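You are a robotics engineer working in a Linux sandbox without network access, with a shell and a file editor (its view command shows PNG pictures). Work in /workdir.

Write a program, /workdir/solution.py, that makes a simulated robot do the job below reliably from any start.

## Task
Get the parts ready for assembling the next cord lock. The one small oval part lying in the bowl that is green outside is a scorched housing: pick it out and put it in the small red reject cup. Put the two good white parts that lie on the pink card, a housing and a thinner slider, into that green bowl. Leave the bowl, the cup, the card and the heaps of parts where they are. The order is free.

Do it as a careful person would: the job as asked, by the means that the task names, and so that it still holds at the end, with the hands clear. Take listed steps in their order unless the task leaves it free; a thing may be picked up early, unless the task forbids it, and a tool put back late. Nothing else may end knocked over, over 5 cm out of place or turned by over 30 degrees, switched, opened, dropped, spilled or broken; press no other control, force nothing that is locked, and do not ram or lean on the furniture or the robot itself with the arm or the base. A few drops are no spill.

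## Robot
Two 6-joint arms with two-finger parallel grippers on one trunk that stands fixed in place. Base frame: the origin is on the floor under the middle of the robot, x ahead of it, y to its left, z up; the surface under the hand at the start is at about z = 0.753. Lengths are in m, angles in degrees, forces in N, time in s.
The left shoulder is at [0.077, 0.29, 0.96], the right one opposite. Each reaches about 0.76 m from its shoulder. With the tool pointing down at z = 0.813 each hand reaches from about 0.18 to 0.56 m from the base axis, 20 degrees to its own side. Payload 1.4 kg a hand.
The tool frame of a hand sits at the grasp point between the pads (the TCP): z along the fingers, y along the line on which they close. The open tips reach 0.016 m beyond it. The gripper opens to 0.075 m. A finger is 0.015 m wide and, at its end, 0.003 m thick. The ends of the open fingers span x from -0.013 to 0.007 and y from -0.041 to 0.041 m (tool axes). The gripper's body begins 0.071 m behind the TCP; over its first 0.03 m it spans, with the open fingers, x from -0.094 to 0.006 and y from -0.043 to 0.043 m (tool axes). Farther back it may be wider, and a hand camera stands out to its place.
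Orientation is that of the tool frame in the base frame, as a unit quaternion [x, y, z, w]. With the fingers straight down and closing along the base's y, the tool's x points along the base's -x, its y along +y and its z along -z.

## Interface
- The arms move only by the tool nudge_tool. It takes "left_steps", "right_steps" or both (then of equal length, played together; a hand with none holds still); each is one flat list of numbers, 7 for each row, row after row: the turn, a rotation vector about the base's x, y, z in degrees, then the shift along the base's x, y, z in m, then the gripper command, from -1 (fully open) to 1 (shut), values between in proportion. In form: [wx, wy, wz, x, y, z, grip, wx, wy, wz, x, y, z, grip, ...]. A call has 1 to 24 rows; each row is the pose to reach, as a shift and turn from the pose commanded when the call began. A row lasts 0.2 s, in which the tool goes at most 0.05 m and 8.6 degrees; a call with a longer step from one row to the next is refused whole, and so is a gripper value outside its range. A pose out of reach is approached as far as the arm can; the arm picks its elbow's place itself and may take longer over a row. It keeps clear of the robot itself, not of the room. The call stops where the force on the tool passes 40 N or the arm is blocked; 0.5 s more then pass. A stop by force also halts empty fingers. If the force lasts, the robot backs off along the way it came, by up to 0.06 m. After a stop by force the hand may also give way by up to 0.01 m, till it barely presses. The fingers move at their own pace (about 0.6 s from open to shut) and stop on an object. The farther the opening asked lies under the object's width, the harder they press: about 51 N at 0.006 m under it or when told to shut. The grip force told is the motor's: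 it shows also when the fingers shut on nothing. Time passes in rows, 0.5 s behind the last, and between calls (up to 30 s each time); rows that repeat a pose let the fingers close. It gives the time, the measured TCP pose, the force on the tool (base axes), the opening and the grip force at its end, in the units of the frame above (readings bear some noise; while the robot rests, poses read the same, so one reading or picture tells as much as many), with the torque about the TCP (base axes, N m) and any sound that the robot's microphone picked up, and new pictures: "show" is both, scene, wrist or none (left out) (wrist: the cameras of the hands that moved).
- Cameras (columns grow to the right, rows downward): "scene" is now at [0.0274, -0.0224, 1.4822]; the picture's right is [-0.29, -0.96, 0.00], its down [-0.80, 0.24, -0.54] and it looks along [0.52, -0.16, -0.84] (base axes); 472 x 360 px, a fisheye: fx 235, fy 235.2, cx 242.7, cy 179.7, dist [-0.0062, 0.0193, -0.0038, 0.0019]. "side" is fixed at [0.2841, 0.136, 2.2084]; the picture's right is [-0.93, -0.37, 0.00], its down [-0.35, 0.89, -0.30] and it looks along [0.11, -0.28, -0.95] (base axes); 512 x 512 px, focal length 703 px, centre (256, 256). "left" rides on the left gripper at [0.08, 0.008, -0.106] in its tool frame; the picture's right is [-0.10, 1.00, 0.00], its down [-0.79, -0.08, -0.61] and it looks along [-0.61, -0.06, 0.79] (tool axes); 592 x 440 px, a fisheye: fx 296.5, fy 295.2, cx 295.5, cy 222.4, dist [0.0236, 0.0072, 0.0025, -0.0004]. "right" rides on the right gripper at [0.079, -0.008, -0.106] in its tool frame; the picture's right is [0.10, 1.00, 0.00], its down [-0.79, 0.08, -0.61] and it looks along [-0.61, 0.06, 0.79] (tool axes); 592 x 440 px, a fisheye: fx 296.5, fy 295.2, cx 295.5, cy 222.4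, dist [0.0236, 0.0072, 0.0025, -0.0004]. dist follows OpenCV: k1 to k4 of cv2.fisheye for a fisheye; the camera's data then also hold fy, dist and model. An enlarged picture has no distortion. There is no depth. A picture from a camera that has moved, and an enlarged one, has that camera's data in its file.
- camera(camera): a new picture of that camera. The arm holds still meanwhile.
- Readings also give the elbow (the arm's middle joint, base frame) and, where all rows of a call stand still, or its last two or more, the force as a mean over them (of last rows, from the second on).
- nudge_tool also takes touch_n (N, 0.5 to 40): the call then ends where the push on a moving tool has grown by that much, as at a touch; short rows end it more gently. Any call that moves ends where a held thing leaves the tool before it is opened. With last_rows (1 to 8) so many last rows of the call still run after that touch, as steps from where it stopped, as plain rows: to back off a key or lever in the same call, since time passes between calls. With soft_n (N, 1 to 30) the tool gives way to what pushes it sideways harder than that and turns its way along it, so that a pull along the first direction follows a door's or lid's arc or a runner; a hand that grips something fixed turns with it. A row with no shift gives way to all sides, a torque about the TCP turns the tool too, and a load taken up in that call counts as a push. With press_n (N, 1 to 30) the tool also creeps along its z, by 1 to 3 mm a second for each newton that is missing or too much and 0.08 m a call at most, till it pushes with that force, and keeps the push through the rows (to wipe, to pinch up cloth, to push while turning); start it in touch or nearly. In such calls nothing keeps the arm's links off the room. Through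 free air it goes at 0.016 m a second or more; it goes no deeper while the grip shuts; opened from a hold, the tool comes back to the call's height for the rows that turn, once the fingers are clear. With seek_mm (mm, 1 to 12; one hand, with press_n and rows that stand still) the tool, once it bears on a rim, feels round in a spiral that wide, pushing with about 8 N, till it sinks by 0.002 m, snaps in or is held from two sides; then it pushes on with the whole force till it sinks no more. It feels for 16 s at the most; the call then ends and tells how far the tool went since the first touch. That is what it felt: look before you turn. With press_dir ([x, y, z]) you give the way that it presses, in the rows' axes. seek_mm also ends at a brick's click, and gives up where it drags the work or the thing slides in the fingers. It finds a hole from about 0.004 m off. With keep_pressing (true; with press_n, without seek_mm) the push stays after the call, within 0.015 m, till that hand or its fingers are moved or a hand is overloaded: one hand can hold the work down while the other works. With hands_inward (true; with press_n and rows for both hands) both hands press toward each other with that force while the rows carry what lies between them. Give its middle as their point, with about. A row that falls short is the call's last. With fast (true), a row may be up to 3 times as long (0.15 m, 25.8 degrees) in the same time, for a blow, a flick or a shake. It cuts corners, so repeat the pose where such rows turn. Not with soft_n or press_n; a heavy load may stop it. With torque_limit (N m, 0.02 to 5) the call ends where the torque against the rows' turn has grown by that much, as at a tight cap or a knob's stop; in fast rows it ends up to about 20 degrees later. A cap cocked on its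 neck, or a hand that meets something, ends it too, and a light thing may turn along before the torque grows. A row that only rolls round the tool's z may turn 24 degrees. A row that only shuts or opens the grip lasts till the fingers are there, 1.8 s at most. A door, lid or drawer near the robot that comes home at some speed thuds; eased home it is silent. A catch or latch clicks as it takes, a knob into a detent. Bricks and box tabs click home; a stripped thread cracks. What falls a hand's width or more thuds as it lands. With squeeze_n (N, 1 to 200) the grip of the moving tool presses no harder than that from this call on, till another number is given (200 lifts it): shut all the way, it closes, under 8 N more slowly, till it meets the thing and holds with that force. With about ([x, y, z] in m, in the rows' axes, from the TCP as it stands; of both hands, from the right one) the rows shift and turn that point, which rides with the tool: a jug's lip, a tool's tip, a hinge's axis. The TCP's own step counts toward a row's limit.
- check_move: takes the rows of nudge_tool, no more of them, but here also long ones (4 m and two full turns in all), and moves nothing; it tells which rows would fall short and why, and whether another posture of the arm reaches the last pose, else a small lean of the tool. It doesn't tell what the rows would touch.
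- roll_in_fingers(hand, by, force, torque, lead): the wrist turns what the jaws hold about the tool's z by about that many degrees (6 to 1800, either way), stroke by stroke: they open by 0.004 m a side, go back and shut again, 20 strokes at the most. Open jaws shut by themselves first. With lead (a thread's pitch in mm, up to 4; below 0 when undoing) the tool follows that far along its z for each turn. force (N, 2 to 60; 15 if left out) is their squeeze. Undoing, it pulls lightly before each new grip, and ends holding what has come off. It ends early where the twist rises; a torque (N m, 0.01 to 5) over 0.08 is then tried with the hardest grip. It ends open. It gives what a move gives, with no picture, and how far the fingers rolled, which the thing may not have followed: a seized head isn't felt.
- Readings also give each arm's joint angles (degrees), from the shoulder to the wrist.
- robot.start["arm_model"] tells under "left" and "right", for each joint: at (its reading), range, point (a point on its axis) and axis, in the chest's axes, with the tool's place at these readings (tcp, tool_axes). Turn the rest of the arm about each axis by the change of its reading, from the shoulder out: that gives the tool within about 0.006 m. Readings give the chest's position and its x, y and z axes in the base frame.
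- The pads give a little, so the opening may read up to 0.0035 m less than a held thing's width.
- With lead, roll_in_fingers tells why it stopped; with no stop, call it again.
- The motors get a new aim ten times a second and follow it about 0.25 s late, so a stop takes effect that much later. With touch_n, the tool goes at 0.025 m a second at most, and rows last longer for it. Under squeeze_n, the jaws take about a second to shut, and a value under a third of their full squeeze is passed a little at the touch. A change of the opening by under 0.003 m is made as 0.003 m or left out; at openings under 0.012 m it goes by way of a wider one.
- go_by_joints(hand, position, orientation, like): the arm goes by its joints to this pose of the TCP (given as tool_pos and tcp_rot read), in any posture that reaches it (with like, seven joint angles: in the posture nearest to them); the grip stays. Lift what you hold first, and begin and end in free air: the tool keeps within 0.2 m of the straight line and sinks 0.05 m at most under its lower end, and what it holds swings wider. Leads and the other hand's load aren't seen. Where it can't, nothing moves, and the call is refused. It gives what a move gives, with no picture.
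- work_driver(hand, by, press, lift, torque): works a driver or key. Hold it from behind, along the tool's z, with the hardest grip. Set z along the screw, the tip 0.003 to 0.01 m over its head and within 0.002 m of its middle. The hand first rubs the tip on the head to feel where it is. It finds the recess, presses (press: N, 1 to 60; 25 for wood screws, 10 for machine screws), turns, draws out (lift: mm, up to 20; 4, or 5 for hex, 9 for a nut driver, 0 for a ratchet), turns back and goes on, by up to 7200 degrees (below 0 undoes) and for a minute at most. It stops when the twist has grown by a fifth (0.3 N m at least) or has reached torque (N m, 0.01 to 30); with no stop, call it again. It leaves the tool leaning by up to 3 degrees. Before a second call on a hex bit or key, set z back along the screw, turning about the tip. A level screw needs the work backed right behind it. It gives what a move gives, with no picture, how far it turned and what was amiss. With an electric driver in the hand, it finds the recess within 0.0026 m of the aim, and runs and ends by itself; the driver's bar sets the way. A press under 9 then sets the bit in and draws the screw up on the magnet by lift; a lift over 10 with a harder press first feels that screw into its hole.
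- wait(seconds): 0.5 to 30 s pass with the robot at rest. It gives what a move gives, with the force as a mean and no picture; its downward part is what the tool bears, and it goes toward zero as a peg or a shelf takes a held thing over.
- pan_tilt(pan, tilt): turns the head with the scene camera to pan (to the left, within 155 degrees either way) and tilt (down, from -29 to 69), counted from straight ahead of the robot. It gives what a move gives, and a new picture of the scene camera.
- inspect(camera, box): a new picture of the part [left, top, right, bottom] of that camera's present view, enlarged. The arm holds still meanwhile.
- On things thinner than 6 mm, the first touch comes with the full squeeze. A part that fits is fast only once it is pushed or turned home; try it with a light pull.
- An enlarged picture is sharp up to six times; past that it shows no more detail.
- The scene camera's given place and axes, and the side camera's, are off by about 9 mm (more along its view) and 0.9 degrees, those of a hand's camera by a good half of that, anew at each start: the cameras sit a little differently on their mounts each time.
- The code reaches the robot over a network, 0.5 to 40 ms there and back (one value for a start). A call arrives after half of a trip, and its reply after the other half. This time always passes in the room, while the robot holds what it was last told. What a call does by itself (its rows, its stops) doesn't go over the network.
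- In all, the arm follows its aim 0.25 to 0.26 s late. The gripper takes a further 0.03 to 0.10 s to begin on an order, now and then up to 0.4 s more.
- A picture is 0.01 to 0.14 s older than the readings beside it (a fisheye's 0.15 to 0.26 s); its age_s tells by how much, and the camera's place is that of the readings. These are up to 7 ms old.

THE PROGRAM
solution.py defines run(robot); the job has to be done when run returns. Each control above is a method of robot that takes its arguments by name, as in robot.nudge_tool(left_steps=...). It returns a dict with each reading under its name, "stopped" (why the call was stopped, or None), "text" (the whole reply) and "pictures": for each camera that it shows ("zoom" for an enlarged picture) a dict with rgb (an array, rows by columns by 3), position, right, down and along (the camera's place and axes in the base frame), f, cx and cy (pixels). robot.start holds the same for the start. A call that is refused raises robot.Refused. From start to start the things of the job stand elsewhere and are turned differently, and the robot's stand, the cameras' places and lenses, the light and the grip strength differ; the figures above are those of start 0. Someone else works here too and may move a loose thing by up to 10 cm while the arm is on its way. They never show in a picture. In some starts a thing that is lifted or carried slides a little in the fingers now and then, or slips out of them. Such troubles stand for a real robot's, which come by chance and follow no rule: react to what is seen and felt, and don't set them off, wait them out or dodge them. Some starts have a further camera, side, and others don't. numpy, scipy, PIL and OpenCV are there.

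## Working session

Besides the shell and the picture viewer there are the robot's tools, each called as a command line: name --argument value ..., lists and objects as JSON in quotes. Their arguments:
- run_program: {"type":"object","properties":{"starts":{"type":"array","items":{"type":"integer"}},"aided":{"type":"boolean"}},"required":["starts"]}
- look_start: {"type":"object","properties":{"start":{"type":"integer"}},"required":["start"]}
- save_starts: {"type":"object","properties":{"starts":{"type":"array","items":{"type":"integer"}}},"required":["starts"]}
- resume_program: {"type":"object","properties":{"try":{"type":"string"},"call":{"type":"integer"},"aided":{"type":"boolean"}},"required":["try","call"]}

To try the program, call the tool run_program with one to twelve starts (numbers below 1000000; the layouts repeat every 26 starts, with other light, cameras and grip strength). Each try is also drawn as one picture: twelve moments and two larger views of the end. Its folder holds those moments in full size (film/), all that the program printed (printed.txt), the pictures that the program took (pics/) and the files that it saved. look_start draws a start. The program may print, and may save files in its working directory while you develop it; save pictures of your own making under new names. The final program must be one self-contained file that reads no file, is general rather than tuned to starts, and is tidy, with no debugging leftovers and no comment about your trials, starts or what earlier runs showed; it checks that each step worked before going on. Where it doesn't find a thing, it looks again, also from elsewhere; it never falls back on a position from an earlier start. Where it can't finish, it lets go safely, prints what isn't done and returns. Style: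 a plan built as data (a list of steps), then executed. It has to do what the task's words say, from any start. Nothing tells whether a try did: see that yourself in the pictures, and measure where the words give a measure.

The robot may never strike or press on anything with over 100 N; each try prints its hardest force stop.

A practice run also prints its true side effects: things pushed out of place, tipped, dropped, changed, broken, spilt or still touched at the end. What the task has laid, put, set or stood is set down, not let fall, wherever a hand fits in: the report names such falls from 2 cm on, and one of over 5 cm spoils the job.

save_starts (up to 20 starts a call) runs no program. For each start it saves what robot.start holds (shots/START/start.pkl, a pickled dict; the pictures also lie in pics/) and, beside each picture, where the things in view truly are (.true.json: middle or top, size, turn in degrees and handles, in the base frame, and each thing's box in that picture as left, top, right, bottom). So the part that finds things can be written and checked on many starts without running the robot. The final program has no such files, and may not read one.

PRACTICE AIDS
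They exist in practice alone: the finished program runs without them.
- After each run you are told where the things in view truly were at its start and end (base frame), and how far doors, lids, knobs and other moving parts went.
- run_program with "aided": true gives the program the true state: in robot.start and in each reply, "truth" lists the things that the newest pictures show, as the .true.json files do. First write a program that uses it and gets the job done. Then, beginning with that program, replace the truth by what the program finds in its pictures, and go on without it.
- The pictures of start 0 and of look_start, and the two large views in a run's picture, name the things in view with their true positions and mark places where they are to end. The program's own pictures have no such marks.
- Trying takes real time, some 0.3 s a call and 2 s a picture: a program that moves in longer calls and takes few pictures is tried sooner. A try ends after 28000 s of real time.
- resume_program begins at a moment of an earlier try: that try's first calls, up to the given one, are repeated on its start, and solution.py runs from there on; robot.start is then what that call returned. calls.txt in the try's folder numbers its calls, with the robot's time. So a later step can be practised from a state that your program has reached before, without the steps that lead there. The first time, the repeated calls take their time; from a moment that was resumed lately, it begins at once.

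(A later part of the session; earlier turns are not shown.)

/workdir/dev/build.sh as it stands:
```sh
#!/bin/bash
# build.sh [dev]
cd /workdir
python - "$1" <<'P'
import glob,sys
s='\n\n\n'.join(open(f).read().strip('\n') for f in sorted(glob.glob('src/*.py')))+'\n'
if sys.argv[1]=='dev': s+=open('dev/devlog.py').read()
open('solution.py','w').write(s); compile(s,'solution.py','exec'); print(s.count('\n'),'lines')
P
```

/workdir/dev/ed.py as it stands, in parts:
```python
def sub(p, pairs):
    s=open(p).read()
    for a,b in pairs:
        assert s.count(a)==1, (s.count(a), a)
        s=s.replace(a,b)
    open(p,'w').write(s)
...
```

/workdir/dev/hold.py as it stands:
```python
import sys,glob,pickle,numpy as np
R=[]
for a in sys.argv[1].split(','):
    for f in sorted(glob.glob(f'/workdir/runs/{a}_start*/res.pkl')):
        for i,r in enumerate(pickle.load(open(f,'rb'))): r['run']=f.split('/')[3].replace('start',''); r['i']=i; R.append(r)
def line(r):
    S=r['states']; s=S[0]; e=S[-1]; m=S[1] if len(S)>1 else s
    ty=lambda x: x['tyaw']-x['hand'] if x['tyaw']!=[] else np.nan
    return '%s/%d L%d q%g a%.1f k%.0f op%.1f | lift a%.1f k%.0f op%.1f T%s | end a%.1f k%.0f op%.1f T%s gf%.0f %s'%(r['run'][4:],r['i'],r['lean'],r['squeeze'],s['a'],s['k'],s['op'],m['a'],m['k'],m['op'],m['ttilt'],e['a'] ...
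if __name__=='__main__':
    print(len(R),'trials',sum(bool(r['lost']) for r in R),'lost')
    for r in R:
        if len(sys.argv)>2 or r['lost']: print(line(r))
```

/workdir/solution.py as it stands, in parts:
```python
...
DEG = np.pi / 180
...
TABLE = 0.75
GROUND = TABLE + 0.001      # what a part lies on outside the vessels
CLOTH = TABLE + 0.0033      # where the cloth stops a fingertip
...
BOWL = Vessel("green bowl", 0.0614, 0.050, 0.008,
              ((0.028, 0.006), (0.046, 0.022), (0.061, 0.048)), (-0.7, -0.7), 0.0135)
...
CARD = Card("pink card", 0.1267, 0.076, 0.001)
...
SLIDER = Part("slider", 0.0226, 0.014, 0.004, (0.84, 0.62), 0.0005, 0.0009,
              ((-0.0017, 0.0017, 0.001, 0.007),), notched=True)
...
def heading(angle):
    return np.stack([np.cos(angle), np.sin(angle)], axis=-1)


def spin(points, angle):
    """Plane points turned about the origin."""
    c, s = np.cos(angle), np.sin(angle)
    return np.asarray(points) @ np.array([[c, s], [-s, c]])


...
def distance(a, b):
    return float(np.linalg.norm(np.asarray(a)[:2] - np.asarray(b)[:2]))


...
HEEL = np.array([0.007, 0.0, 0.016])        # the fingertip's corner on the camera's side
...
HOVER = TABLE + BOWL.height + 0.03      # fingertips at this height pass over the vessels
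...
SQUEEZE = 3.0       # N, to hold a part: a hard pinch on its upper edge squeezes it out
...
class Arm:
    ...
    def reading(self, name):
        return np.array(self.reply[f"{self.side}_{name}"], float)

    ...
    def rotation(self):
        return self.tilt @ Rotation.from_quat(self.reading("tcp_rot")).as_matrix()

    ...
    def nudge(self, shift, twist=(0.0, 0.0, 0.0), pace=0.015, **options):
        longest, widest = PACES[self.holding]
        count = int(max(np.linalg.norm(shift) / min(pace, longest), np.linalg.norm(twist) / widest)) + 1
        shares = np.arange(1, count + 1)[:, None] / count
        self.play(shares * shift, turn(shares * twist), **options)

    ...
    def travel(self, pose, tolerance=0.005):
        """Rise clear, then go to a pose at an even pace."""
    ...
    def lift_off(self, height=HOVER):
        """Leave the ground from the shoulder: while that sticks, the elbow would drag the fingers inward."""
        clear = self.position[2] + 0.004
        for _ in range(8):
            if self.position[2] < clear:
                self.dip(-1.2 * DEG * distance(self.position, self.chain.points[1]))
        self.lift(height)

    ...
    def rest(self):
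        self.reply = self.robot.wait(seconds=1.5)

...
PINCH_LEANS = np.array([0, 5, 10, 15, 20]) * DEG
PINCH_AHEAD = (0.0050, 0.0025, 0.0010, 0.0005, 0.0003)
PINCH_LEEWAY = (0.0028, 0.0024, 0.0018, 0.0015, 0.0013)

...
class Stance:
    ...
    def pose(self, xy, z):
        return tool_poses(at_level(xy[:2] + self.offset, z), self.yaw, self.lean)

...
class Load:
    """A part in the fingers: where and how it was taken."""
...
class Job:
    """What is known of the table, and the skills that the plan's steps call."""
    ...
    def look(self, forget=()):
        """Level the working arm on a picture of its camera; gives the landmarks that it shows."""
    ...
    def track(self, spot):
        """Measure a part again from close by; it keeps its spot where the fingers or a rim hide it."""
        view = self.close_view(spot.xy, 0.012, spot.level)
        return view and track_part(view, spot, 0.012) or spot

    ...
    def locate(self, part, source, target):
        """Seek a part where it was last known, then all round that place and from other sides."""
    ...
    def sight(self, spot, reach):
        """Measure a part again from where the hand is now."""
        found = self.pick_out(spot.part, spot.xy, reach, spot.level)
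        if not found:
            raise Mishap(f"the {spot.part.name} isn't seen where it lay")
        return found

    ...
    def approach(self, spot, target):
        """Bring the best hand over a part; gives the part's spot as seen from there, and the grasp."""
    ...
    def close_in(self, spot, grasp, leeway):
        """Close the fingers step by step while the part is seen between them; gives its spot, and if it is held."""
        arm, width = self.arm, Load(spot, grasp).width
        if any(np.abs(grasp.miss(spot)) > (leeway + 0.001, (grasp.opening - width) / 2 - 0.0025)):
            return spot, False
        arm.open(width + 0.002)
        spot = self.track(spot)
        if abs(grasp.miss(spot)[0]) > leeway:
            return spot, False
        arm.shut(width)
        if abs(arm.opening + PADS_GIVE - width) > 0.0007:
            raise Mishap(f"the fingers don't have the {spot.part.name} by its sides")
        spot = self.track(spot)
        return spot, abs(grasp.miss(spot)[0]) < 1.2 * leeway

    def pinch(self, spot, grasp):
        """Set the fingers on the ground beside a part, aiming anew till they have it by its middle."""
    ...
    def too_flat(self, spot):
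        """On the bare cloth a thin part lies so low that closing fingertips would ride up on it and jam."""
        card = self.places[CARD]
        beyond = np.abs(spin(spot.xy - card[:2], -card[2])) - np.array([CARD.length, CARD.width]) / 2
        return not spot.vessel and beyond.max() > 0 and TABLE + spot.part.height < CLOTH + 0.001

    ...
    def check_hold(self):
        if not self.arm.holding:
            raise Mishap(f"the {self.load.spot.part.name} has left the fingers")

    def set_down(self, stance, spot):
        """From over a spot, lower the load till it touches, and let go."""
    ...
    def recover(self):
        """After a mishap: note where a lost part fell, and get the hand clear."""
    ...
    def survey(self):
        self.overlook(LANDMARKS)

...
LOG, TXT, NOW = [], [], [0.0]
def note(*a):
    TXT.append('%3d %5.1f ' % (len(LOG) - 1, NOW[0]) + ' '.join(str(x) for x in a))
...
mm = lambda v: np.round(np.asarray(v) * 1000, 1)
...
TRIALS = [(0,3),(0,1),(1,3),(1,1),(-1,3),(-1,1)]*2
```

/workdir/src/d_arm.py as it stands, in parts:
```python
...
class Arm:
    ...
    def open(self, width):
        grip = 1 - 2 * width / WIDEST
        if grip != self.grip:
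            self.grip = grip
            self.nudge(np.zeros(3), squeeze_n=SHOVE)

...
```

```bash
cd /workdir && cat dev/devlog.py && cat dev/ed.py && cat dev/x_hold.py
```

```text
# ===== DEV ONLY =====
import pickle, time, traceback
np.set_printoptions(precision=1, suppress=True, linewidth=200)
LOG, TXT, NOW = [], [], [0.0]
def note(*a):
    TXT.append('%3d %5.1f ' % (len(LOG) - 1, NOW[0]) + ' '.join(str(x) for x in a))
def slim(r):
    r = dict(r)
    if r.get('pictures'):
        r['pictures'] = {k: {**p, 'rgb': cv2.imencode('.png', np.ascontiguousarray(p['rgb']))[1]} for k, p in r['pictures'].items()}
    return r
class Proxy:
    def __init__(s, robot):
        s.r, s.start, s.Refused = robot, robot.start, robot.Refused
        LOG.append(('start', {}, slim(robot.start), None))
    def __getattr__(s, name):
        def call(**k):
            r = getattr(s.r, name)(**k)
            if name == 'check_move':
                if 'short' in r['text']: note('check', r['text'][:110])
                return r
            if 'out of reach' in r['text']: note('SHORT', r['text'].split('can:')[1][:100])
            NOW[0] = r.get('time_s', NOW[0])
            j = JOB[0]
            LOG.append((name, k, slim(r), dict(side=j.arm.side, tilt=j.arm.tilt.copy(), shift=j.arm.shift, mount=j.arm.mount.copy(), reply={k: v for k, v in j.arm.reply.items() if k not in ('pictures', 'truth')}, cal=j.arm.calibrated, lev=j.arm.levelled, cloth=j.cloth, places={t.name: p for t, p in j.places.items()})))
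            return r
        return call
JOB = [None]
def wrap(cls, name, before=None, after=None):
    f = getattr(cls, name)
    def g(self, *a, **k):
        state = before(self, *a, **k) if before else None
        try:
            out = f(self, *a, **k)
        except (Mishap, GiveUp) as e:
            if not getattr(e, 'noted', 0): note('!!', name, e); e.noted = 1
            raise
        if after: after(self, out, state, *a, **k)
        return out
    setattr(cls, name, g)
mm = lambda v: np.round(np.asarray(v) * 1000, 1)
def sp(s): return f'{s.part.name[:8]}@{mm(s.xy)} {s.yaw / DEG % 180:.0f} {s.vessel.name[-4:] if s.vessel else "-"} {s.score:.2f}'
def st(s): return s and f'{s.arm.side} yaw {(s.yaw / DEG + 180) % 360 - 180:.0f} lean {s.lean / DEG:.0f} op {s.opening * 1000:.0f} off {mm(s.offset)} cost {s.cost:.1f}'
wrap(Job, '__init__', after=lambda j, *a: JOB.__setitem__(0, j))
wrap(Job, 'look', after=lambda j, o, s, **k: note('look', j.arm.side, 'tilt', turn_vector(j.arm.tilt)[:2] / DEG, 'shift', mm(j.arm.shift), *[f'{t.name[-4:]}{mm(p[:2])}' for t, p in o.items()]))
wrap(Job, 'overlook', after=lambda j, o, s, *a: note('overlook', *[f'{t.name[-4:]}{mm(p[:2])}' for t, p in j.places.items()]))
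wrap(Job, 'parts_near', after=lambda j, o, s, xy, reach, level: (note('parts', mm(xy), reach, '|', ' | '.join(map(sp, o))), LOG[-1][3].update(near=(xy, reach, level))))
wrap(Job, 'track', after=lambda j, o, s, spot: (note('track', 'LOST' if o is spot else sp(o), 'from heel', mm(spin(o.xy - (j.arm.position + j.arm.rotation @ HEEL)[:2], -np.arctan2(*(-j.arm.rotation[1::-1, 0]))))), LOG[-1][3].update(near=(spot.xy, 0.012, spot.level), track=(spot.part.name, spot.yaw))))
wrap(Job, 'plan_grasp', after=lambda j, o, s, *a: note('GRASP', st(o)))
wrap(Job, 'set_down', before=lambda j, stance, spot: note('RELEASE', st(stance)))
for n in ('pick_up', 'put_in', 'locate', 'visit', 'recover', 'lay_aside'): wrap(Job, n, before=lambda j, *a, n=n: note('--', n))
wrap(Arm, 'calibrate', after=lambda a, o, s: note('calibrate', a.side, a.calibrated, mm(a.mount)))
wrap(Arm, 'nudge', before=lambda a, *x, **k: a.position, after=lambda a, o, p, shift, twist=(0, 0, 0), **k: note('   nudge', mm(shift), 'got', mm(a.position - p), 'tw', np.round(np.array(twist) / DEG, 1), 'tip z %.1f' % ((a.tip_height - TABLE) * 1000), 'F', a.reading('contact_force'), 'op %.1f' % (a.opening * 1000)))
wrap(Arm, 'travel', after=lambda a, o, s, pose, *x: note('  travel', a.side, mm(pose[0]), 'miss', mm(a.miss(pose)[0]), a.reading('joint angles')))
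wrap(Arm, 'touch_down', after=lambda a, o, s, pose: note('TOUCH miss', mm(a.miss(pose)[0]), np.round(a.miss(pose)[1] / DEG, 1)))
wrap(Arm, 'feel_ground', after=lambda a, o, s, l: note('feel', mm(a.mount)))
wrap(Arm, 'play'); wrap(Job, 'pinch', after=lambda j, l, *a: note('PINCH', l.spot.part.name[:4], 'w', mm(l.width), 'lean', round(l.grasp.lean / DEG), 'rel', mm(l.grasp.miss(l.spot)[0] + np.interp(l.grasp.lean, PINCH_LEANS, PINCH_AHEAD)), 'skew', round((l.spot.yaw - l.grasp.yaw - l.angle) / DEG)))
wrap(Arm, 'shut', after=lambda a, o, s, w: note('SHUT', mm(a.opening), a.reading('gripper_force')))
_run = run
def run(robot):
    t = time.time()
    try:
        _run(Proxy(robot))
    except Exception:
        TXT.append(traceback.format_exc()); print(TXT[-1][-350:])
    finally:
        print('robot s %.0f, calls %d, real s %.0f' % (NOW[0], len(LOG), time.time() - t))
        pickle.dump(LOG, open('log.pkl', 'wb')); open('notes.txt', 'w').write('\n'.join(TXT) + '\n')
def sub(p, pairs):
    s=open(p).read()
    for a,b in pairs:
        assert s.count(a)==1, (s.count(a), a)
        s=s.replace(a,b)
    open(p,'w').write(s)
def between(p,a,b):
    s=open(p).read(); i=s.index(a); return s[i:s.index(b,i)]
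H,V,C,A,J=('/workdir/src/%s.py'%n for n in ('a_head','b_vision','c_parts','d_arm','e_job'))

def truth_of(reply):
    t = [t for t in reply.get('truth', []) if 'slider' in t['name'] and t['centre'][1] > -0.3]
    return t and t[0]
def state(job, g, spot):
    """ahead of heel, aside, skew, score, true yaw, true tilt, opening"""
    a = job.arm
    heel = a.position + a.rotation @ HEEL
    yaw = np.arctan2(*(-a.rotation[1::-1, 0]))
    guess = replace(spot, xy=heel[:2], level=a.tip_height - (CLOTH - GROUND), yaw=yaw + Load(spot, g).angle)
    t = job.track(guess)
    tr = truth_of(LOG[-1][2])
    r = mm(spin(t.xy - heel[:2], -yaw))
    return dict(t=NOW[0], a=r[0], s=r[1], k=(t.yaw - guess.yaw) / DEG, score=0 if t is guess else t.score, op=a.opening * 1000,
                gf=float(a.reading('gripper_force')), tyaw=tr and tr['yaw'], ttilt=tr and tr['tilt'], hand=yaw / DEG, call=len(LOG) - 1)
RESULTS = []
def trial(job, spot, home, ahead, squeeze, legs=8):
    spot, g = job.approach(spot, BOWL) if not RESULTS else (spot, job.plan_grasp(spot, BOWL, [job.arm]))
    arm = job.arm
    arm.open(g.opening)
    arm.settle(g.pose(spot.xy, spot.stop + 2.5 * LOW), 0.005)
    g = replace(g, offset=-heading(g.yaw) * ahead / 1000)
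    load = job.pinch(spot, g)
    spot = load.spot
    res = dict(lean=round(g.lean / DEG), yaw=round(g.yaw / DEG), ahead=ahead, squeeze=squeeze, side=arm.side, lost=None, states=[])
    RESULTS.append(res)
    res['states'].append(state(job, g, spot)); res['roll'] = np.arcsin(arm.rotation[2, 1]) / DEG; res['tip'] = (arm.tip_height - TABLE) * 1000
    g = replace(g, offset=np.zeros(2))
    try:
        if squeeze != SQUEEZE: arm.nudge(np.zeros(3), squeeze_n=squeeze)
        arm.lift_off(spot.stop + 0.012)
        for n in range(legs):
            job.load = load; job.check_hold()
            res['states'].append(state(job, g, spot))
            shift, twist = arm.miss(g.pose(home + (0, 0.012 if n % 2 else -0.012), spot.stop + 0.014))
            arm.nudge(shift, twist, pace=0.008)
        job.check_hold(); res['states'].append(state(job, g, spot))
        arm.touch_down(g.pose(home, spot.stop))
    except Mishap as e:
        res['lost'] = NOW[0] - res['states'][0]['t']; arm.rest()
    job.load = None
    arm.open(g.opening); arm.lift_off(spot.stop + 0.05)
    job.look()
    return job.sight(replace(spot, xy=home), 0.04)
def _run(robot):
    job = Job(robot); job.survey()
    spot = job.locate(SLIDER, CARD, BOWL); home = spot.xy
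    try:
        for t in TRIALS:
            try: spot = trial(job, spot, home, *t)
            except Mishap as e:
                note('TRIAL FAILED', e); job.load = None; job.recover(); spot = job.locate(SLIDER, CARD, BOWL)
            if job.too_flat(spot) or distance(spot.xy, home) > 0.035: break
    except GiveUp as e: print(e)
    finally: pickle.dump(RESULTS, open('res.pkl', 'wb'))
```

```bash
cd /workdir && ls runs/054_start541107 runs/055_start541107 && tail -n 62 runs/053_start359/calls.txt | cut -c1-90
```

```text
runs/054_start541107:
calls.txt
film.png
printed.txt
solution.py

runs/055_start541107:
calls.txt
film.png
log.pkl
notes.txt
printed.txt
solution.py
173 191.1 s camera
174 191.6 s inspect
175 195.8 s nudge_tool
176 195.8 s camera
177 196.6 s inspect
178 198.9 s check_move
179 199.0 s check_move
180 199.0 s check_move
181 199.2 s check_move
182 199.2 s check_move
183 199.3 s check_move
184 199.3 s check_move
185 199.4 s check_move
186 200.7 s nudge_tool
187 202.7 s nudge_tool
188 203.8 s nudge_tool
189 203.8 s camera
190 204.5 s inspect
191 205.9 s check_move
192 206.0 s check_move
193 207.7 s nudge_tool
194 207.7 s inspect
195 209.2 s nudge_tool
196 210.6 s nudge_tool
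197 211.9 s nudge_tool
198 213.2 s nudge_tool
199 214.5 s nudge_tool
200 215.9 s nudge_tool
201 215.9 s inspect
202 217.6 s nudge_tool
203 217.6 s inspect
204 219.8 s nudge_tool
205 219.8 s inspect
206 221.5 s nudge_tool
207 223.0 s nudge_tool
208 224.5 s nudge_tool
209 227.1 s nudge_tool
210 227.2 s check_move
211 227.2 s check_move
212 230.4 s nudge_tool
213 230.4 s camera
214 230.7 s inspect
215 231.4 s check_move
216 233.3 s nudge_tool
217 234.8 s nudge_tool
218 236.2 s nudge_tool
219 237.5 s nudge_tool
220 238.8 s nudge_tool
221 240.1 s nudge_tool
222 241.4 s nudge_tool
223 243.6 s nudge_tool
224 245.1 s nudge_tool
225 246.7 s nudge_tool
226 249.0 s nudge_tool
227 251.7 s nudge_tool
228 252.9 s nudge_tool
229 252.9 s camera
230 253.3 s inspect
231 254.4 s camera
232 254.8 s inspect
233 260.3 s nudge_tool
234 261.4 s nudge_tool
```

```bash
cd /workdir && cat > dev/slips.py <<'E'
import glob,re
rows=[]
for f in sorted(glob.glob('runs/*/notes.txt')):
    run=f.split('/')[1]
    if int(run[:3])<30 or run.startswith('056'): continue
    L=open(f).read().split('\n')
    op=None
    for i,l in enumerate(L):
        if 'SHUT' in l: op=l.split()[3]
        m=re.search(r'PINCH slid w ([\d.]+) lean (\d+) rel ([-\d.]+) skew ([-\d]+)',l)
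        if m and int(m[2])>=15:
            t0=float(l.split()[1]); out='?'
            for k in L[i+1:]:
                if 'left the fingers' in k or 'leaves' in k or 'arm stopped' in k: out='LOST %.0fs %s'%(float(k.split()[1])-t0,k[-40:]); break
                if 'TOUCH' in k: out='ok'; break
            rows.append((int(m[2]),float(m[3]),int(m[4]),op,run,out))
for r in sorted(rows): print(*r)
E
python dev/slips.py
```

```text
15 -0.9 0 22.1 036_start52 ok
15 -0.9 1 21.9 046_start107 ok
15 -0.8 1 22.3 036_start62 ok
15 -0.6 0 21.8 041_start42 ok
15 -0.4 0 22.0 039_start55 ok
15 -0.2 0 22.3 041_start41 ok
15 0.2 1 22.2 048_start235 ok
15 0.4 1 22.2 055_start916304 ok
15 0.6 0 22.5 041_start41 ok
15 1.5 0 22.4 048_start234 ok
15 1.7 0 16.3 032_start28 ok
15 1.9 0 22.1 036_start55 LOST 19s e commanded pose is now the measured one
15 2.2 0 22.1 034_start22 LOST 3s e commanded pose is now the measured one
15 3.0 2 None 033_start28 ok
20 -1.6 -8 22.1 035_start22 ok
20 -0.4 0 22.0 036_start59 ok
20 -0.3 -1 21.9 033_start33 ok
20 -0.3 5 22.1 035_start22 LOST 2s e commanded pose is now the measured one
20 0.0 -1 22.1 033_start33 ok
20 0.2 2 22.1 033_start33 ok
20 0.5 -1 22.3 033_start33 ok
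20 0.7 -1 22.3 033_start33 ok
20 0.9 0 22.1 033_start33 ok
20 1.1 -1 22.1 033_start33 ok
20 1.1 0 22.0 055_start541107 ok
20 1.3 -1 22.1 033_start33 ok
20 1.3 -1 22.4 033_start33 ok
20 1.3 0 0.0 033_start33 ok
20 1.4 0 22.1 033_start33 ok
20 1.4 0 22.3 033_start33 ok
20 1.6 -1 22.1 033_start33 ok
20 1.9 1 25.3 032_start33 LOST 4s e commanded pose is now the measured one
20 2.2 -2 22.1 033_start33 ok
20 2.2 -1 22.1 033_start33 ok
20 2.2 1 22.1 033_start33 ok
20 2.3 0 22.1 033_start33 ok
20 2.6 0 None 033_start33 LOST 4s e commanded pose is now the measured one
25 -0.8 0 21.9 036_start51 ok
25 -0.3 1 22.0 036_start46 ok
25 -0.2 0 22.1 045_start124 ok
25 0.2 1 22.2 041_start46 ok
25 0.5 1 22.1 051_start124 ok
30 -0.8 1 22.5 051_start235 ok
30 -0.4 1 22.1 032_start33 ok
30 1.9 12 22.0 041_start48 ok
35 -0.8 3 13.3 055_start850653 ok
40 -1.2 2 22.1 035_start22 ok
45 -0.6 -3 25.1 032_start63 ok
45 0.3 -2 22.4 036_start89 ok
45 0.6 1 21.8 055_start850653 LOST 10s e commanded pose is now the measured one
45 1.8 1 22.1 051_start115 ok
```

```bash
cd /workdir && python dev/hold.py 056 | cut -c1-150 | head -60
```

```text
43 trials 5 lost
235/7 L15 q1 a1.5 k0 op22.1 | lift a1.6 k0 op22.2 T0 | end a4.0 k12 op22.2 T2 gf5 LOST 22
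235/9 L15 q1 a2.1 k-8 op22.2 | lift a2.3 k-8 op22.3 T2 | end a4.7 k-9 op22.2 T4 gf5 LOST 28
235/10 L20 q3 a-2.3 k2 op21.8 | lift a-1.5 k1 op21.9 T1 | end a-1.3 k2 op21.8 T2 gf6 LOST 15
850653/2 L40 q1 a1.9 k3 op22.4 | lift a1.3 k2 op22.4 T0 | end a2.0 k2 op22.4 T3 gf2 LOST 12
850653/4 L40 q1 a0.1 k1 op21.8 | lift a-0.7 k1 op21.8 T1 | end a-0.9 k1 op21.8 T0 gf5 LOST 12
```

```bash
cd /workdir && cp -r src src_bak7 && python - <<'E'
import sys; sys.path.insert(0,'dev')
from ed import *
sub(A,[("PINCH_AHEAD = (0.0050, 0.0025, 0.0010, 0.0005, 0.0003)","PINCH_AHEAD = (0.0050, 0.0025, 0.0010, 0.0003, 0.0001)"),
       ("PINCH_LEEWAY = (0.0028, 0.0024, 0.0018, 0.0015, 0.0013)","PINCH_LEEWAY = (0.0028, 0.0024, 0.0018, 0.0013, 0.0012)")])
sub(J,[("< 1.2 * leeway","< 1.1 * leeway")])
E
cat dev/x.sh
cat > dev/x_carry.py <<'E'

def truth_of(reply):
    t = [t for t in reply.get('truth', []) if 'slider' in t['name'] and t['centre'][1] > -0.3]
    return t and t[0]
def state(job, g, spot):
    a = job.arm
    heel = a.position + a.rotation @ HEEL
    yaw = np.arctan2(*(-a.rotation[1::-1, 0]))
    guess = replace(spot, xy=heel[:2], level=a.tip_height - (CLOTH - GROUND), yaw=yaw + Load(spot, g).angle)
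    t = job.track(guess)
    tr = truth_of(LOG[-1][2])
    r = mm(spin(t.xy - heel[:2], -yaw))
    return dict(t=NOW[0], a=r[0], s=r[1], k=(t.yaw - guess.yaw) / DEG, score=0 if t is guess else t.score, op=a.opening * 1000,
                gf=float(a.reading('gripper_force')), tyaw=tr and tr['yaw'], ttilt=tr and tr['tilt'], hand=yaw / DEG, call=len(LOG) - 1)
RESULTS = []
def trial(job, spot, home, squeeze):
    spot, g = job.approach(spot, BOWL)
    arm = job.arm
    n0 = sum('TOUCH' in t for t in TXT)
    load = job.load = job.pinch(spot, g)
    spot = load.spot
    res = dict(lean=round(g.lean / DEG), yaw=round(g.yaw / DEG), squeeze=squeeze, side=arm.side, lost=None, states=[], w=load.width,
               landings=sum('TOUCH' in t for t in TXT) - n0)
    RESULTS.append(res)
    mark = lambda: (job.check_hold(), res['states'].append(state(job, g, spot)))
    mark(); res['roll'] = np.arcsin(arm.rotation[2, 1]) / DEG; res['tip'] = (arm.tip_height - TABLE) * 1000
    try:
        if squeeze != SQUEEZE: arm.nudge(np.zeros(3), squeeze_n=squeeze)
        arm.lift_off(); mark()
        card = job.places[CARD]
        far = card[:2] + 0.03 * heading(card[2]) * (1 if heading(card[2]) @ (card[:2] - home) > 0 else -1)
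        if distance(far, arm.chain.points[0]) > distance(home, arm.chain.points[0]): far = home + (far - home) * 0.3
        for n in range(2):
            arm.travel(replace(g, yaw=g.yaw + (8 if n else -8) * DEG).pose(far, HOVER), 0.02); mark()
            arm.travel(g.pose(home, HOVER), 0.02); mark()
        job.set_down(g, replace(spot, xy=home))
    except Mishap as e:
        if not arm.holding: res['lost'] = NOW[0] - res['states'][0]['t']
        res['why'] = str(e)[:60]
        arm.rest()
        if arm.holding: job.set_down(g, replace(spot, xy=home))
        job.load = None; arm.open(g.opening); arm.lift_off()
    job.look()
    return job.sight(replace(spot, xy=home), 0.06)
def _run(robot):
    job = Job(robot); job.survey()
    spot = job.locate(SLIDER, CARD, BOWL); home = spot.xy
    try:
        for t in TRIALS:
            try: spot = trial(job, spot, home, t)
            except Mishap as e:
                note('TRIAL FAILED', e); job.load = None; job.recover(); spot = job.locate(SLIDER, CARD, BOWL)
            if job.too_flat(spot) or spot.vessel: break
    except GiveUp as e: print(e)
    finally: pickle.dump(RESULTS, open('res.pkl', 'wb')); LOG[1:] = []
E
dev/x.sh x_carry "TRIALS=[3,6,6,3,3,6,6,3,3,6]"; tail -5 solution.py
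```

```text
#!/bin/bash
cd /workdir; dev/build.sh dev; cat dev/$1.py >> solution.py; echo "$2" >> solution.py
1617 lines
                note('TRIAL FAILED', e); job.load = None; job.recover(); spot = job.locate(SLIDER, CARD, BOWL)
            if job.too_flat(spot) or spot.vessel: break
    except GiveUp as e: print(e)
    finally: pickle.dump(RESULTS, open('res.pkl', 'wb')); LOG[1:] = []
TRIALS=[3,6,6,3,3,6,6,3,3,6]
```

run_program --starts '[521,527,530,531,540,541,545,541107]' --aided true

```text
start 521: the program ran to its end; ended at 903 s after 866 calls; force stops 0; side effects: none; picture: runs/057_start521/film.png
truly, at the start (base frame, m): scorched cord lock housing middle [0.43, 0.1, 0.761], turned 90.0 degrees; reject cup middle [0.397, -0.163, 0.768], turned -167.0 degrees; cord lock housing middle [0.53, -0.01, 0.754], turned 90.0 degrees; weighing bowl middle [0.43, 0.1, 0.775], turned 90.0 degrees; cord lock slider middle [0.531, -0.05, 0.753], turned 90.0 degrees; cord lock housing middle [0.77, -0.563, 0.768], turned 10.0 degrees; cord lock housing middle [0.745, -0.556, 0.766], turned -152.0 degrees; cord lock housing middle [0.77, -0.527, 0.763], turned 168.0 degrees; cord lock housing middle [0.759, -0.538, 0.769], turned 123.0 degrees; cord lock housing middle [0.783, -0.538, 0.767], turned 174.0 degrees; cord lock housing middle [0.742, -0.529, 0.765], turned 139.0 degrees; cord lock housing middle [0.712, -0.556, 0.759], turned -32.0 degrees; cord lock housing middle [0.731, -0.576, 0.766], turned -59.0 degrees; cord lock housing middle [0.764, -0.515, 0.77], turned 23.0 degrees; cord lock housing middle [0.752, -0.486, 0.757], turned -139.0 degrees; cord lock housing middle [0.742, -0.507, 0.76], turned 6.0 degrees
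truly, at the end (base frame, m): scorched cord lock housing middle [0.43, 0.1, 0.761], turned 90.0 degrees; reject cup middle [0.397, -0.163, 0.768], turned -167.0 degrees; cord lock housing middle [0.53, -0.01, 0.754], turned 90.0 degrees; weighing bowl middle [0.43, 0.1, 0.775], turned 90.0 degrees; cord lock slider middle [0.531, -0.055, 0.753], turned 83.0 degrees; cord lock housing middle [0.731, -0.521, 0.753], turned 145.0 degrees; cord lock housing middle [0.77, -0.563, 0.768], turned 10.0 degrees; cord lock housing middle [0.745, -0.556, 0.766], turned -152.0 degrees; cord lock housing middle [0.77, -0.527, 0.763], turned 168.0 degrees; cord lock housing middle [0.759, -0.538, 0.769], turned 123.0 degrees; cord lock housing middle [0.783, -0.538, 0.767], turned 174.0 degrees; cord lock housing middle [0.742, -0.529, 0.765], turned 139.0 degrees; cord lock housing middle [0.712, -0.556, 0.759], turned -32.0 degrees; cord lock housing middle [0.731, -0.576, 0.766], turned -59.0 degrees; cord lock housing middle [0.764, -0.515, 0.77], turned 23.0 degrees; cord lock housing middle [0.752, -0.486, 0.757], turned -139.0 degrees
robot s 903, calls 1, real s 1209

start 527: the program ran to its end; ended at 769 s after 708 calls; force stops 0; side effects: none; picture: runs/057_start527/film.png
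truly, at the start (base frame, m): scorched cord lock housing middle [0.48, 0.0, 0.761], turned 90.0 degrees; reject cup middle [0.436, -0.176, 0.768], turned -92.0 degrees; cord lock housing middle [0.58, -0.11, 0.754], turned 90.0 degrees; weighing bowl middle [0.48, 0.0, 0.775], turned 90.0 degrees; cord lock slider middle [0.581, -0.15, 0.753], turned 90.0 degrees; cord lock housing middle [0.82, -0.663, 0.768], turned 10.0 degrees; cord lock housing middle [0.795, -0.656, 0.766], turned -152.0 degrees; cord lock housing middle [0.82, -0.627, 0.763], turned 168.0 degrees; cord lock housing middle [0.809, -0.638, 0.769], turned 123.0 degrees; cord lock housing middle [0.833, -0.638, 0.767], turned 174.0 degrees; cord lock housing middle [0.792, -0.629, 0.765], turned 139.0 degrees; cord lock housing middle [0.762, -0.656, 0.759], turned -32.0 degrees; cord lock housing middle [0.781, -0.676, 0.766], turned -59.0 degrees; cord lock housing middle [0.814, -0.615, 0.77], turned 23.0 degrees; cord lock housing middle [0.802, -0.586, 0.757], turned -139.0 degrees; cord lock housing middle [0.792, -0.607, 0.76], turned 6.0 degrees
truly, at the end (base frame, m): scorched cord lock housing middle [0.48, 0.0, 0.761], turned 90.0 degrees; reject cup middle [0.436, -0.176, 0.768], turned -92.0 degrees; cord lock housing middle [0.58, -0.11, 0.754], turned 90.0 degrees; weighing bowl middle [0.48, 0.0, 0.775], turned 90.0 degrees; cord lock slider middle [0.578, -0.151, 0.753], turned 89.0 degrees; cord lock housing middle [0.781, -0.621, 0.753], turned 145.0 degrees; cord lock housing middle [0.82, -0.663, 0.768], turned 10.0 degrees; cord lock housing middle [0.795, -0.656, 0.766], turned -152.0 degrees; cord lock housing middle [0.82, -0.627, 0.763], turned 168.0 degrees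; cord lock housing middle [0.809, -0.638, 0.769], turned 123.0 degrees; cord lock housing middle [0.833, -0.638, 0.767], turned 174.0 degrees; cord lock housing middle [0.792, -0.629, 0.765], turned 139.0 degrees; cord lock housing middle [0.762, -0.656, 0.759], turned -32.0 degrees; cord lock housing middle [0.781, -0.676, 0.766], turned -59.0 degrees; cord lock housing middle [0.814, -0.615, 0.77], turned 23.0 degrees; cord lock housing middle [0.802, -0.586, 0.757], turned -139.0 degrees
robot s 769, calls 1, real s 1073

start 530: the program ran to its end; ended at 803 s after 754 calls; force stops 0; side effects: none; picture: runs/057_start530/film.png
truly, at the start (base frame, m): scorched cord lock housing middle [0.43, 0.1, 0.761], turned 90.0 degrees; reject cup middle [0.333, -0.08, 0.768], turned 110.0 degrees; cord lock housing middle [0.53, -0.01, 0.754], turned 90.0 degrees; weighing bowl middle [0.43, 0.1, 0.775], turned 90.0 degrees; cord lock slider middle [0.531, -0.05, 0.753], turned 90.0 degrees; cord lock housing middle [0.77, -0.563, 0.768], turned 10.0 degrees; cord lock housing middle [0.745, -0.556, 0.766], turned -152.0 degrees; cord lock housing middle [0.737, -0.545, 0.76], turned -102.0 degrees; cord lock housing middle [0.77, -0.527, 0.763], turned 168.0 degrees; cord lock housing middle [0.759, -0.538, 0.769], turned 123.0 degrees; cord lock housing middle [0.783, -0.538, 0.767], turned 174.0 degrees; cord lock housing middle [0.742, -0.529, 0.765], turned 139.0 degrees; cord lock housing middle [0.712, -0.556, 0.759], turned -32.0 degrees; cord lock housing middle [0.731, -0.576, 0.766], turned -59.0 degrees; cord lock housing middle [0.764, -0.515, 0.77], turned 23.0 degrees; cord lock housing middle [0.752, -0.486, 0.757],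 turned -139.0 degrees
truly, at the end (base frame, m): scorched cord lock housing middle [0.43, 0.1, 0.761], turned 90.0 degrees; reject cup middle [0.333, -0.08, 0.768], turned 110.0 degrees; cord lock housing middle [0.53, -0.01, 0.754], turned 90.0 degrees; weighing bowl middle [0.43, 0.1, 0.775], turned 90.0 degrees; cord lock slider middle [0.528, -0.054, 0.753], turned 105.0 degrees; cord lock housing middle [0.77, -0.563, 0.768], turned 10.0 degrees; cord lock housing middle [0.745, -0.556, 0.766], turned -152.0 degrees; cord lock housing middle [0.737, -0.545, 0.76], turned -102.0 degrees; cord lock housing middle [0.77, -0.527, 0.763], turned 168.0 degrees; cord lock housing middle [0.759, -0.538, 0.769], turned 123.0 degrees; cord lock housing middle [0.783, -0.538, 0.767], turned 174.0 degrees; cord lock housing middle [0.742, -0.529, 0.765], turned 139.0 degrees; cord lock housing middle [0.712, -0.556, 0.759], turned -32.0 degrees; cord lock housing middle [0.731, -0.576, 0.766], turned -59.0 degrees; cord lock housing middle [0.764, -0.515, 0.77], turned 23.0 degrees; cord lock housing middle [0.752, -0.486, 0.757], turned -139.0 degrees
robot s 802, calls 1, real s 1111

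start 531: the program ran to its end; ended at 1000 s after 844 calls; force stops 0; side effects: none; picture: runs/057_start531/film.png
truly, at the start (base frame, m): scorched cord lock housing middle [0.53, 0.15, 0.761], turned 90.0 degrees; reject cup middle [0.442, -0.133, 0.768], turned 137.0 degrees; cord lock housing middle [0.63, 0.04, 0.754], turned 90.0 degrees; weighing bowl middle [0.53, 0.15, 0.775], turned 90.0 degrees; cord lock slider middle [0.631, 0.0, 0.753], turned 90.0 degrees; cord lock housing middle [0.87, -0.513, 0.768], turned 10.0 degrees; cord lock housing middle [0.845, -0.506, 0.766], turned -152.0 degrees; cord lock housing middle [0.837, -0.495, 0.76], turned -102.0 degrees; cord lock housing middle [0.87, -0.477, 0.763], turned 168.0 degrees; cord lock housing middle [0.859, -0.488, 0.769], turned 123.0 degrees; cord lock housing middle [0.883, -0.488, 0.767], turned 174.0 degrees; cord lock housing middle [0.842, -0.479, 0.765], turned 139.0 degrees; cord lock housing middle [0.812, -0.506, 0.759], turned -32.0 degrees; cord lock housing middle [0.864, -0.465, 0.77], turned 23.0 degrees; cord lock housing middle [0.842, -0.457, 0.76], turned 6.0 degrees; cord lock housing middle [0.825, -0.514, 0.768], turned 114.0 degrees
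truly, at the end (base frame, m): scorched cord lock housing middle [0.53, 0.15, 0.761], turned 90.0 degrees; reject cup middle [0.442, -0.133, 0.768], turned 137.0 degrees; cord lock housing middle [0.63, 0.04, 0.754], turned 90.0 degrees; weighing bowl middle [0.53, 0.15, 0.775], turned 90.0 degrees; cord lock slider middle [0.644, 0.001, 0.753], turned 100.0 degrees; cord lock housing middle [0.87, -0.513, 0.768], turned 10.0 degrees; cord lock housing middle [0.845, -0.506, 0.766], turned -152.0 degrees; cord lock housing middle [0.837, -0.495, 0.76], turned -102.0 degrees; cord lock housing middle [0.87, -0.477, 0.763], turned 168.0 degrees; cord lock housing middle [0.859, -0.488, 0.769], turned 123.0 degrees; cord lock housing middle [0.883, -0.488, 0.767], turned 174.0 degrees; cord lock housing middle [0.842, -0.479, 0.765], turned 139.0 degrees; cord lock housing middle [0.812, -0.506, 0.759], turned -32.0 degrees; cord lock housing middle [0.864, -0.465, 0.77], turned 23.0 degrees; cord lock housing middle [0.852, -0.436, 0.757], turned -139.0 degrees; cord lock housing middle [0.857, -0.453, 0.753], turned -58.0 degrees
robot s 999, calls 1, real s 1234

start 540: the program ran to its end; ended at 765 s after 732 calls; force stops 0; side effects: none; picture: runs/057_start540/film.png
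truly, at the start (base frame, m): scorched cord lock housing middle [0.48, 0.05, 0.761], turned 90.0 degrees; reject cup middle [0.399, -0.175, 0.768], turned 156.0 degrees; cord lock housing middle [0.58, -0.06, 0.754], turned 90.0 degrees; weighing bowl middle [0.48, 0.05, 0.775], turned 90.0 degrees; cord lock slider middle [0.581, -0.1, 0.753], turned 90.0 degrees; cord lock housing middle [0.82, -0.613, 0.768], turned 10.0 degrees; cord lock housing middle [0.794, -0.606, 0.766], turned -152.0 degrees; cord lock housing middle [0.82, -0.577, 0.763], turned 168.0 degrees; cord lock housing middle [0.809, -0.589, 0.769], turned 123.0 degrees; cord lock housing middle [0.833, -0.588, 0.767], turned 174.0 degrees; cord lock housing middle [0.792, -0.579, 0.765], turned 139.0 degrees; cord lock housing middle [0.762, -0.607, 0.759], turned -32.0 degrees; cord lock housing middle [0.781, -0.627, 0.766], turned -59.0 degrees; cord lock housing middle [0.814, -0.565, 0.77], turned 23.0 degrees; cord lock housing middle [0.802, -0.536, 0.757], turned -139.0 degrees; cord lock housing middle [0.791, -0.557, 0.76], turned 6.0 degrees
truly, at the end (base frame, m): scorched cord lock housing middle [0.48, 0.05, 0.761], turned 90.0 degrees; reject cup middle [0.399, -0.175, 0.768], turned 156.0 degrees; cord lock housing middle [0.58, -0.06, 0.754], turned 90.0 degrees; weighing bowl middle [0.48, 0.05, 0.775], turned 90.0 degrees; cord lock slider middle [0.565, -0.11, 0.753], turned 90.0 degrees; cord lock housing middle [0.781, -0.571, 0.753], turned 145.0 degrees; cord lock housing middle [0.82, -0.613, 0.768], turned 10.0 degrees; cord lock housing middle [0.794, -0.606, 0.766], turned -152.0 degrees; cord lock housing middle [0.82, -0.577, 0.763], turned 168.0 degrees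; cord lock housing middle [0.809, -0.589, 0.769], turned 123.0 degrees; cord lock housing middle [0.833, -0.588, 0.767], turned 174.0 degrees; cord lock housing middle [0.792, -0.579, 0.765], turned 139.0 degrees; cord lock housing middle [0.762, -0.607, 0.759], turned -32.0 degrees; cord lock housing middle [0.781, -0.627, 0.766], turned -59.0 degrees; cord lock housing middle [0.814, -0.565, 0.77], turned 23.0 degrees; cord lock housing middle [0.802, -0.536, 0.757], turned -139.0 degrees
robot s 764, calls 1, real s 1068

start 541: the program ran to its end; ended at 828 s after 810 calls; force stops 0; side effects: none; picture: runs/057_start541/film.png
truly, at the start (base frame, m): scorched cord lock housing middle [0.43, 0.1, 0.761], turned 90.0 degrees; reject cup middle [0.384, -0.036, 0.768], turned 163.0 degrees; cord lock housing middle [0.53, -0.01, 0.754], turned 90.0 degrees; weighing bowl middle [0.43, 0.1, 0.775], turned 90.0 degrees; cord lock slider middle [0.531, -0.05, 0.753], turned 90.0 degrees; cord lock housing middle [0.77, -0.563, 0.768], turned 10.0 degrees; cord lock housing middle [0.745, -0.556, 0.766], turned -152.0 degrees; cord lock housing middle [0.77, -0.527, 0.763], turned 168.0 degrees; cord lock housing middle [0.759, -0.538, 0.769], turned 123.0 degrees; cord lock housing middle [0.783, -0.538, 0.767], turned 174.0 degrees; cord lock housing middle [0.742, -0.529, 0.765], turned 139.0 degrees; cord lock housing middle [0.712, -0.556, 0.759], turned -32.0 degrees; cord lock housing middle [0.731, -0.576, 0.766], turned -59.0 degrees; cord lock housing middle [0.764, -0.515, 0.77], turned 23.0 degrees; cord lock housing middle [0.752, -0.486, 0.757], turned -139.0 degrees; cord lock housing middle [0.742, -0.507, 0.76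], turned 6.0 degrees
truly, at the end (base frame, m): scorched cord lock housing middle [0.43, 0.1, 0.761], turned 90.0 degrees; reject cup middle [0.384, -0.036, 0.768], turned 163.0 degrees; cord lock housing middle [0.53, -0.01, 0.754], turned 90.0 degrees; weighing bowl middle [0.43, 0.1, 0.775], turned 90.0 degrees; cord lock slider middle [0.529, -0.054, 0.753], turned 76.0 degrees; cord lock housing middle [0.731, -0.521, 0.753], turned 145.0 degrees; cord lock housing middle [0.77, -0.563, 0.768], turned 10.0 degrees; cord lock housing middle [0.745, -0.556, 0.766], turned -152.0 degrees; cord lock housing middle [0.77, -0.527, 0.763], turned 168.0 degrees; cord lock housing middle [0.759, -0.538, 0.769], turned 123.0 degrees; cord lock housing middle [0.783, -0.538, 0.767], turned 174.0 degrees; cord lock housing middle [0.742, -0.529, 0.765], turned 139.0 degrees; cord lock housing middle [0.712, -0.556, 0.759], turned -32.0 degrees; cord lock housing middle [0.731, -0.576, 0.766], turned -59.0 degrees; cord lock housing middle [0.764, -0.515, 0.77], turned 23.0 degrees; cord lock housing middle [0.752, -0.486, 0.757], turned -139.0 degrees
robot s 827, calls 1, real s 1136

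start 545: the program ran to its end; ended at 917 s after 851 calls; force stops 0; side effects: none; picture: runs/057_start545/film.png
truly, at the start (base frame, m): scorched cord lock housing middle [0.48, 0.05, 0.761], turned 90.0 degrees; reject cup middle [0.385, -0.108, 0.768], turned -142.0 degrees; cord lock housing middle [0.58, -0.06, 0.754], turned 90.0 degrees; weighing bowl middle [0.48, 0.05, 0.775], turned 90.0 degrees; cord lock slider middle [0.581, -0.1, 0.753], turned 90.0 degrees; cord lock housing middle [0.82, -0.613, 0.768], turned 10.0 degrees; cord lock housing middle [0.795, -0.606, 0.766], turned -152.0 degrees; cord lock housing middle [0.809, -0.588, 0.769], turned 123.0 degrees; cord lock housing middle [0.833, -0.588, 0.767], turned 174.0 degrees; cord lock housing middle [0.792, -0.579, 0.765], turned 139.0 degrees; cord lock housing middle [0.762, -0.606, 0.759], turned -32.0 degrees; cord lock housing middle [0.781, -0.626, 0.766], turned -59.0 degrees; cord lock housing middle [0.814, -0.565, 0.77], turned 23.0 degrees; cord lock housing middle [0.802, -0.536, 0.757], turned -139.0 degrees; cord lock housing middle [0.792, -0.557, 0.76], turned 6.0 degrees; cord lock housing middle [0.775, -0.614, 0.768], turned 114.0 degrees
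truly, at the end (base frame, m): scorched cord lock housing middle [0.48, 0.05, 0.761], turned 90.0 degrees; reject cup middle [0.385, -0.108, 0.768], turned -142.0 degrees; cord lock housing middle [0.58, -0.06, 0.754], turned 90.0 degrees; weighing bowl middle [0.48, 0.05, 0.775], turned 90.0 degrees; cord lock slider middle [0.582, -0.099, 0.753], turned 86.0 degrees; cord lock housing middle [0.781, -0.571, 0.753], turned 145.0 degrees; cord lock housing middle [0.82, -0.613, 0.768], turned 10.0 degrees; cord lock housing middle [0.795, -0.606, 0.766], turned -152.0 degrees; cord lock housing middle [0.809, -0.588, 0.769], turned 123.0 degrees; cord lock housing middle [0.833, -0.588, 0.767], turned 174.0 degrees; cord lock housing middle [0.792, -0.579, 0.765], turned 139.0 degrees; cord lock housing middle [0.762, -0.606, 0.759], turned -32.0 degrees; cord lock housing middle [0.781, -0.626, 0.766], turned -59.0 degrees; cord lock housing middle [0.814, -0.565, 0.77], turned 23.0 degrees; cord lock housing middle [0.802, -0.536, 0.757], turned -139.0 degrees; cord lock housing middle [0.792, -0.557, 0.76], turned 6.0 degrees
robot s 917, calls 1, real s 1226

start 541107: the program ran to its end; ended at 1006 s after 945 calls; force stops 0; side effects: cord lock slider was let fall 5 cm into its place; picture: runs/057_start541107/film.png
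truly, at the start (base frame, m): scorched cord lock housing middle [0.43, 0.1, 0.761], turned 90.0 degrees; reject cup middle [0.384, -0.036, 0.768], turned 163.0 degrees; cord lock housing middle [0.53, -0.01, 0.754], turned 90.0 degrees; weighing bowl middle [0.43, 0.1, 0.775], turned 90.0 degrees; cord lock slider middle [0.531, -0.05, 0.753], turned 90.0 degrees; cord lock housing middle [0.77, -0.563, 0.768], turned 10.0 degrees; cord lock housing middle [0.744, -0.556, 0.766], turned -152.0 degrees; cord lock housing middle [0.77, -0.527, 0.763], turned 168.0 degrees; cord lock housing middle [0.759, -0.539, 0.769], turned 123.0 degrees; cord lock housing middle [0.783, -0.538, 0.767], turned 174.0 degrees; cord lock housing middle [0.742, -0.529, 0.765], turned 139.0 degrees; cord lock housing middle [0.712, -0.557, 0.759], turned -32.0 degrees; cord lock housing middle [0.731, -0.577, 0.766], turned -59.0 degrees; cord lock housing middle [0.764, -0.515, 0.77], turned 23.0 degrees; cord lock housing middle [0.752, -0.486, 0.757], turned -139.0 degrees; cord lock housing middle [0.741, -0.507, 0.76], turned 6.0 degrees
truly, at the end (base frame, m): scorched cord lock housing middle [0.43, 0.1, 0.761], turned 90.0 degrees; reject cup middle [0.384, -0.036, 0.768], turned 163.0 degrees; cord lock housing middle [0.53, -0.01, 0.754], turned 90.0 degrees; weighing bowl middle [0.43, 0.1, 0.775], turned 90.0 degrees; cord lock slider middle [0.53, -0.051, 0.753], turned -44.0 degrees; cord lock housing middle [0.77, -0.563, 0.768], turned 10.0 degrees; cord lock housing middle [0.744, -0.556, 0.766], turned -152.0 degrees; cord lock housing middle [0.77, -0.527, 0.763], turned 168.0 degrees; cord lock housing middle [0.759, -0.539, 0.769], turned 123.0 degrees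; cord lock housing middle [0.783, -0.538, 0.767], turned 174.0 degrees; cord lock housing middle [0.742, -0.529, 0.765], turned 139.0 degrees; cord lock housing middle [0.712, -0.557, 0.759], turned -32.0 degrees; cord lock housing middle [0.764, -0.515, 0.77], turned 23.0 degrees; cord lock housing middle [0.752, -0.486, 0.757], turned -139.0 degrees; cord lock housing middle [0.741, -0.507, 0.76], turned 6.0 degrees; cord lock housing middle [0.724, -0.564, 0.768], turned 114.0 degrees
robot s 1006, calls 1, real s 1293
```

```bash
cd /workdir && cat > dev/carry.py <<'E'
import sys,glob,pickle
for f in sorted(glob.glob('runs/%s_*/res.pkl'%sys.argv[1])):
    R=pickle.load(open(f,'rb'))
    print(f.split('start')[1][:-8],' '.join('L%d/q%d/n%d/a%.1f%s'%(r['lean'],r['squeeze'],r['landings'],r['states'][0]['a'],'/LOST%.0f'%r['lost'] if r['lost'] else '') for r in R))
    for r in R:
        if r['lost'] or 'why' in r:
            print('    ',r['side'],r['yaw'],r['w'],'roll %.1f tip %.1f'%(r['roll'],r['tip']),r.get('why'),' | '.join('a%.1f k%.0f op%.1f gf%.0f T%s'%(s['a'],s['k'],s['op'],s['gf'],s['ttilt']) for s in r['states']))
E
python dev/carry.py 057; grep -h "TRIAL FAILED\|!!" runs/057_*/notes.txt | cut -c1-160
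```

```text
521 L15/q3/n1/a0.0 L15/q6/n3/a-0.1 L15/q6/n3/a1.9 L20/q3/n2/a-1.0 L20/q3/n3/a-0.6 L15/q6/n3/a0.3 L15/q6/n1/a1.9 L20/q3/n5/a1.4 L20/q3/n3/a-0.7 L15/q6/n2/a0.5
527 L20/q3/n2/a1.5 L20/q6/n2/a1.1 L20/q6/n3/a-0.6 L20/q3/n3/a1.4 L25/q3/n1/a0.2 L25/q6/n1/a-1.1 L20/q6/n2/a-1.1 L20/q3/n2/a-0.8 L20/q3/n1/a-1.5 L20/q6/n3/a-0.3
530 L15/q3/n1/a-0.2 L15/q6/n1/a-0.9 L15/q6/n3/a-0.9 L15/q3/n3/a-1.0 L15/q3/n1/a0.9 L15/q6/n1/a-0.6 L15/q6/n1/a0.1 L15/q3/n1/a-0.9 L15/q3/n3/a-0.3 L15/q6/n4/a-0.2
531 L45/q3/n4/a0.3 L45/q6/n5/a-0.4 L45/q3/n5/a-1.5 L45/q3/n2/a1.8 L45/q6/n1/a0.9 L45/q3/n3/a-0.4 L45/q3/n5/a-1.5 L45/q6/n2/a-2.1
540 L25/q3/n1/a1.2 L20/q6/n1/a0.4 L20/q6/n1/a1.1 L20/q3/n2/a-0.5 L20/q3/n1/a-0.1 L20/q6/n1/a-0.4 L20/q6/n2/a-0.5 L20/q3/n2/a0.9 L20/q3/n7/a0.1 L20/q6/n3/a-0.3
541 L20/q3/n3/a0.6 L15/q6/n1/a1.3 L20/q6/n2/a-0.8 L20/q3/n3/a0.3 L20/q3/n6/a0.4 L20/q6/n2/a0.3 L15/q6/n1/a-0.6 L15/q3/n2/a1.1 L20/q3/n1/a-0.6 L20/q6/n1/a-0.7
541107 L20/q3/n2/a-0.3 L20/q6/n1/a0.5 L20/q6/n1/a1.4 L20/q3/n2/a-0.4 L15/q3/n4/a-0.4 L15/q6/n2/a2.2 L20/q6/n6/a-0.4 L15/q3/n10/a-0.8/LOST12 L10/q3/n1/a1.1 L15/q6/n1/a1.1
     right 370 0.0226 roll 0.5 tip 3.3 the right arm stopped: stopped in row 4 (right hand): the he a-0.8 k6 op22.5 gf3 T0 | a-0.7 k6 op22.5 gf3 T2
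545 L25/q3/n1/a-1.2 L25/q6/n1/a-0.4 L25/q6/n1/a-0.6 L25/q3/n1/a0.1 L25/q3/n4/a0.1 L25/q6/n3/a0.7 L25/q6/n4/a-1.3 L25/q3/n4/a0.7 L25/q3/n3/a-0.3 L25/q6/n4/a-1.0
257 320.2 !! pinch the fingers don't have the slider by its sides
257 320.2 TRIAL FAILED the fingers don't have the slider by its sides
476 594.9 !! plan_grasp no hand gets at the slider
476 594.9 TRIAL FAILED no hand gets at the slider
747 893.0 !! play the right arm stopped: stopped in row 4 (right hand): the held thing left the tool; the commanded pose is now the measured one
```

```bash
cd /workdir && dev/build.sh && awk 'length>120' solution.py; grep -n -i "DEV ONLY\|pickle\|truth\|open(" solution.py | grep -v "arm.open\|def open"; python -m pyflakes solution.py 2>/dev/null; cp solution.py dev/solution_v4.py; python -c "
import random
random.seed()
s=[random.randrange(1000,1000000) for _ in range(12)]; print(s,[x%26 for x in s])"
```

```text
1547 lines
[107301, 383875, 729147, 287669, 745756, 168426, 607219, 419694, 694477, 503820, 962216, 679534] [25, 11, 3, 5, 24, 24, 15, 2, 17, 18, 8, 24]
```

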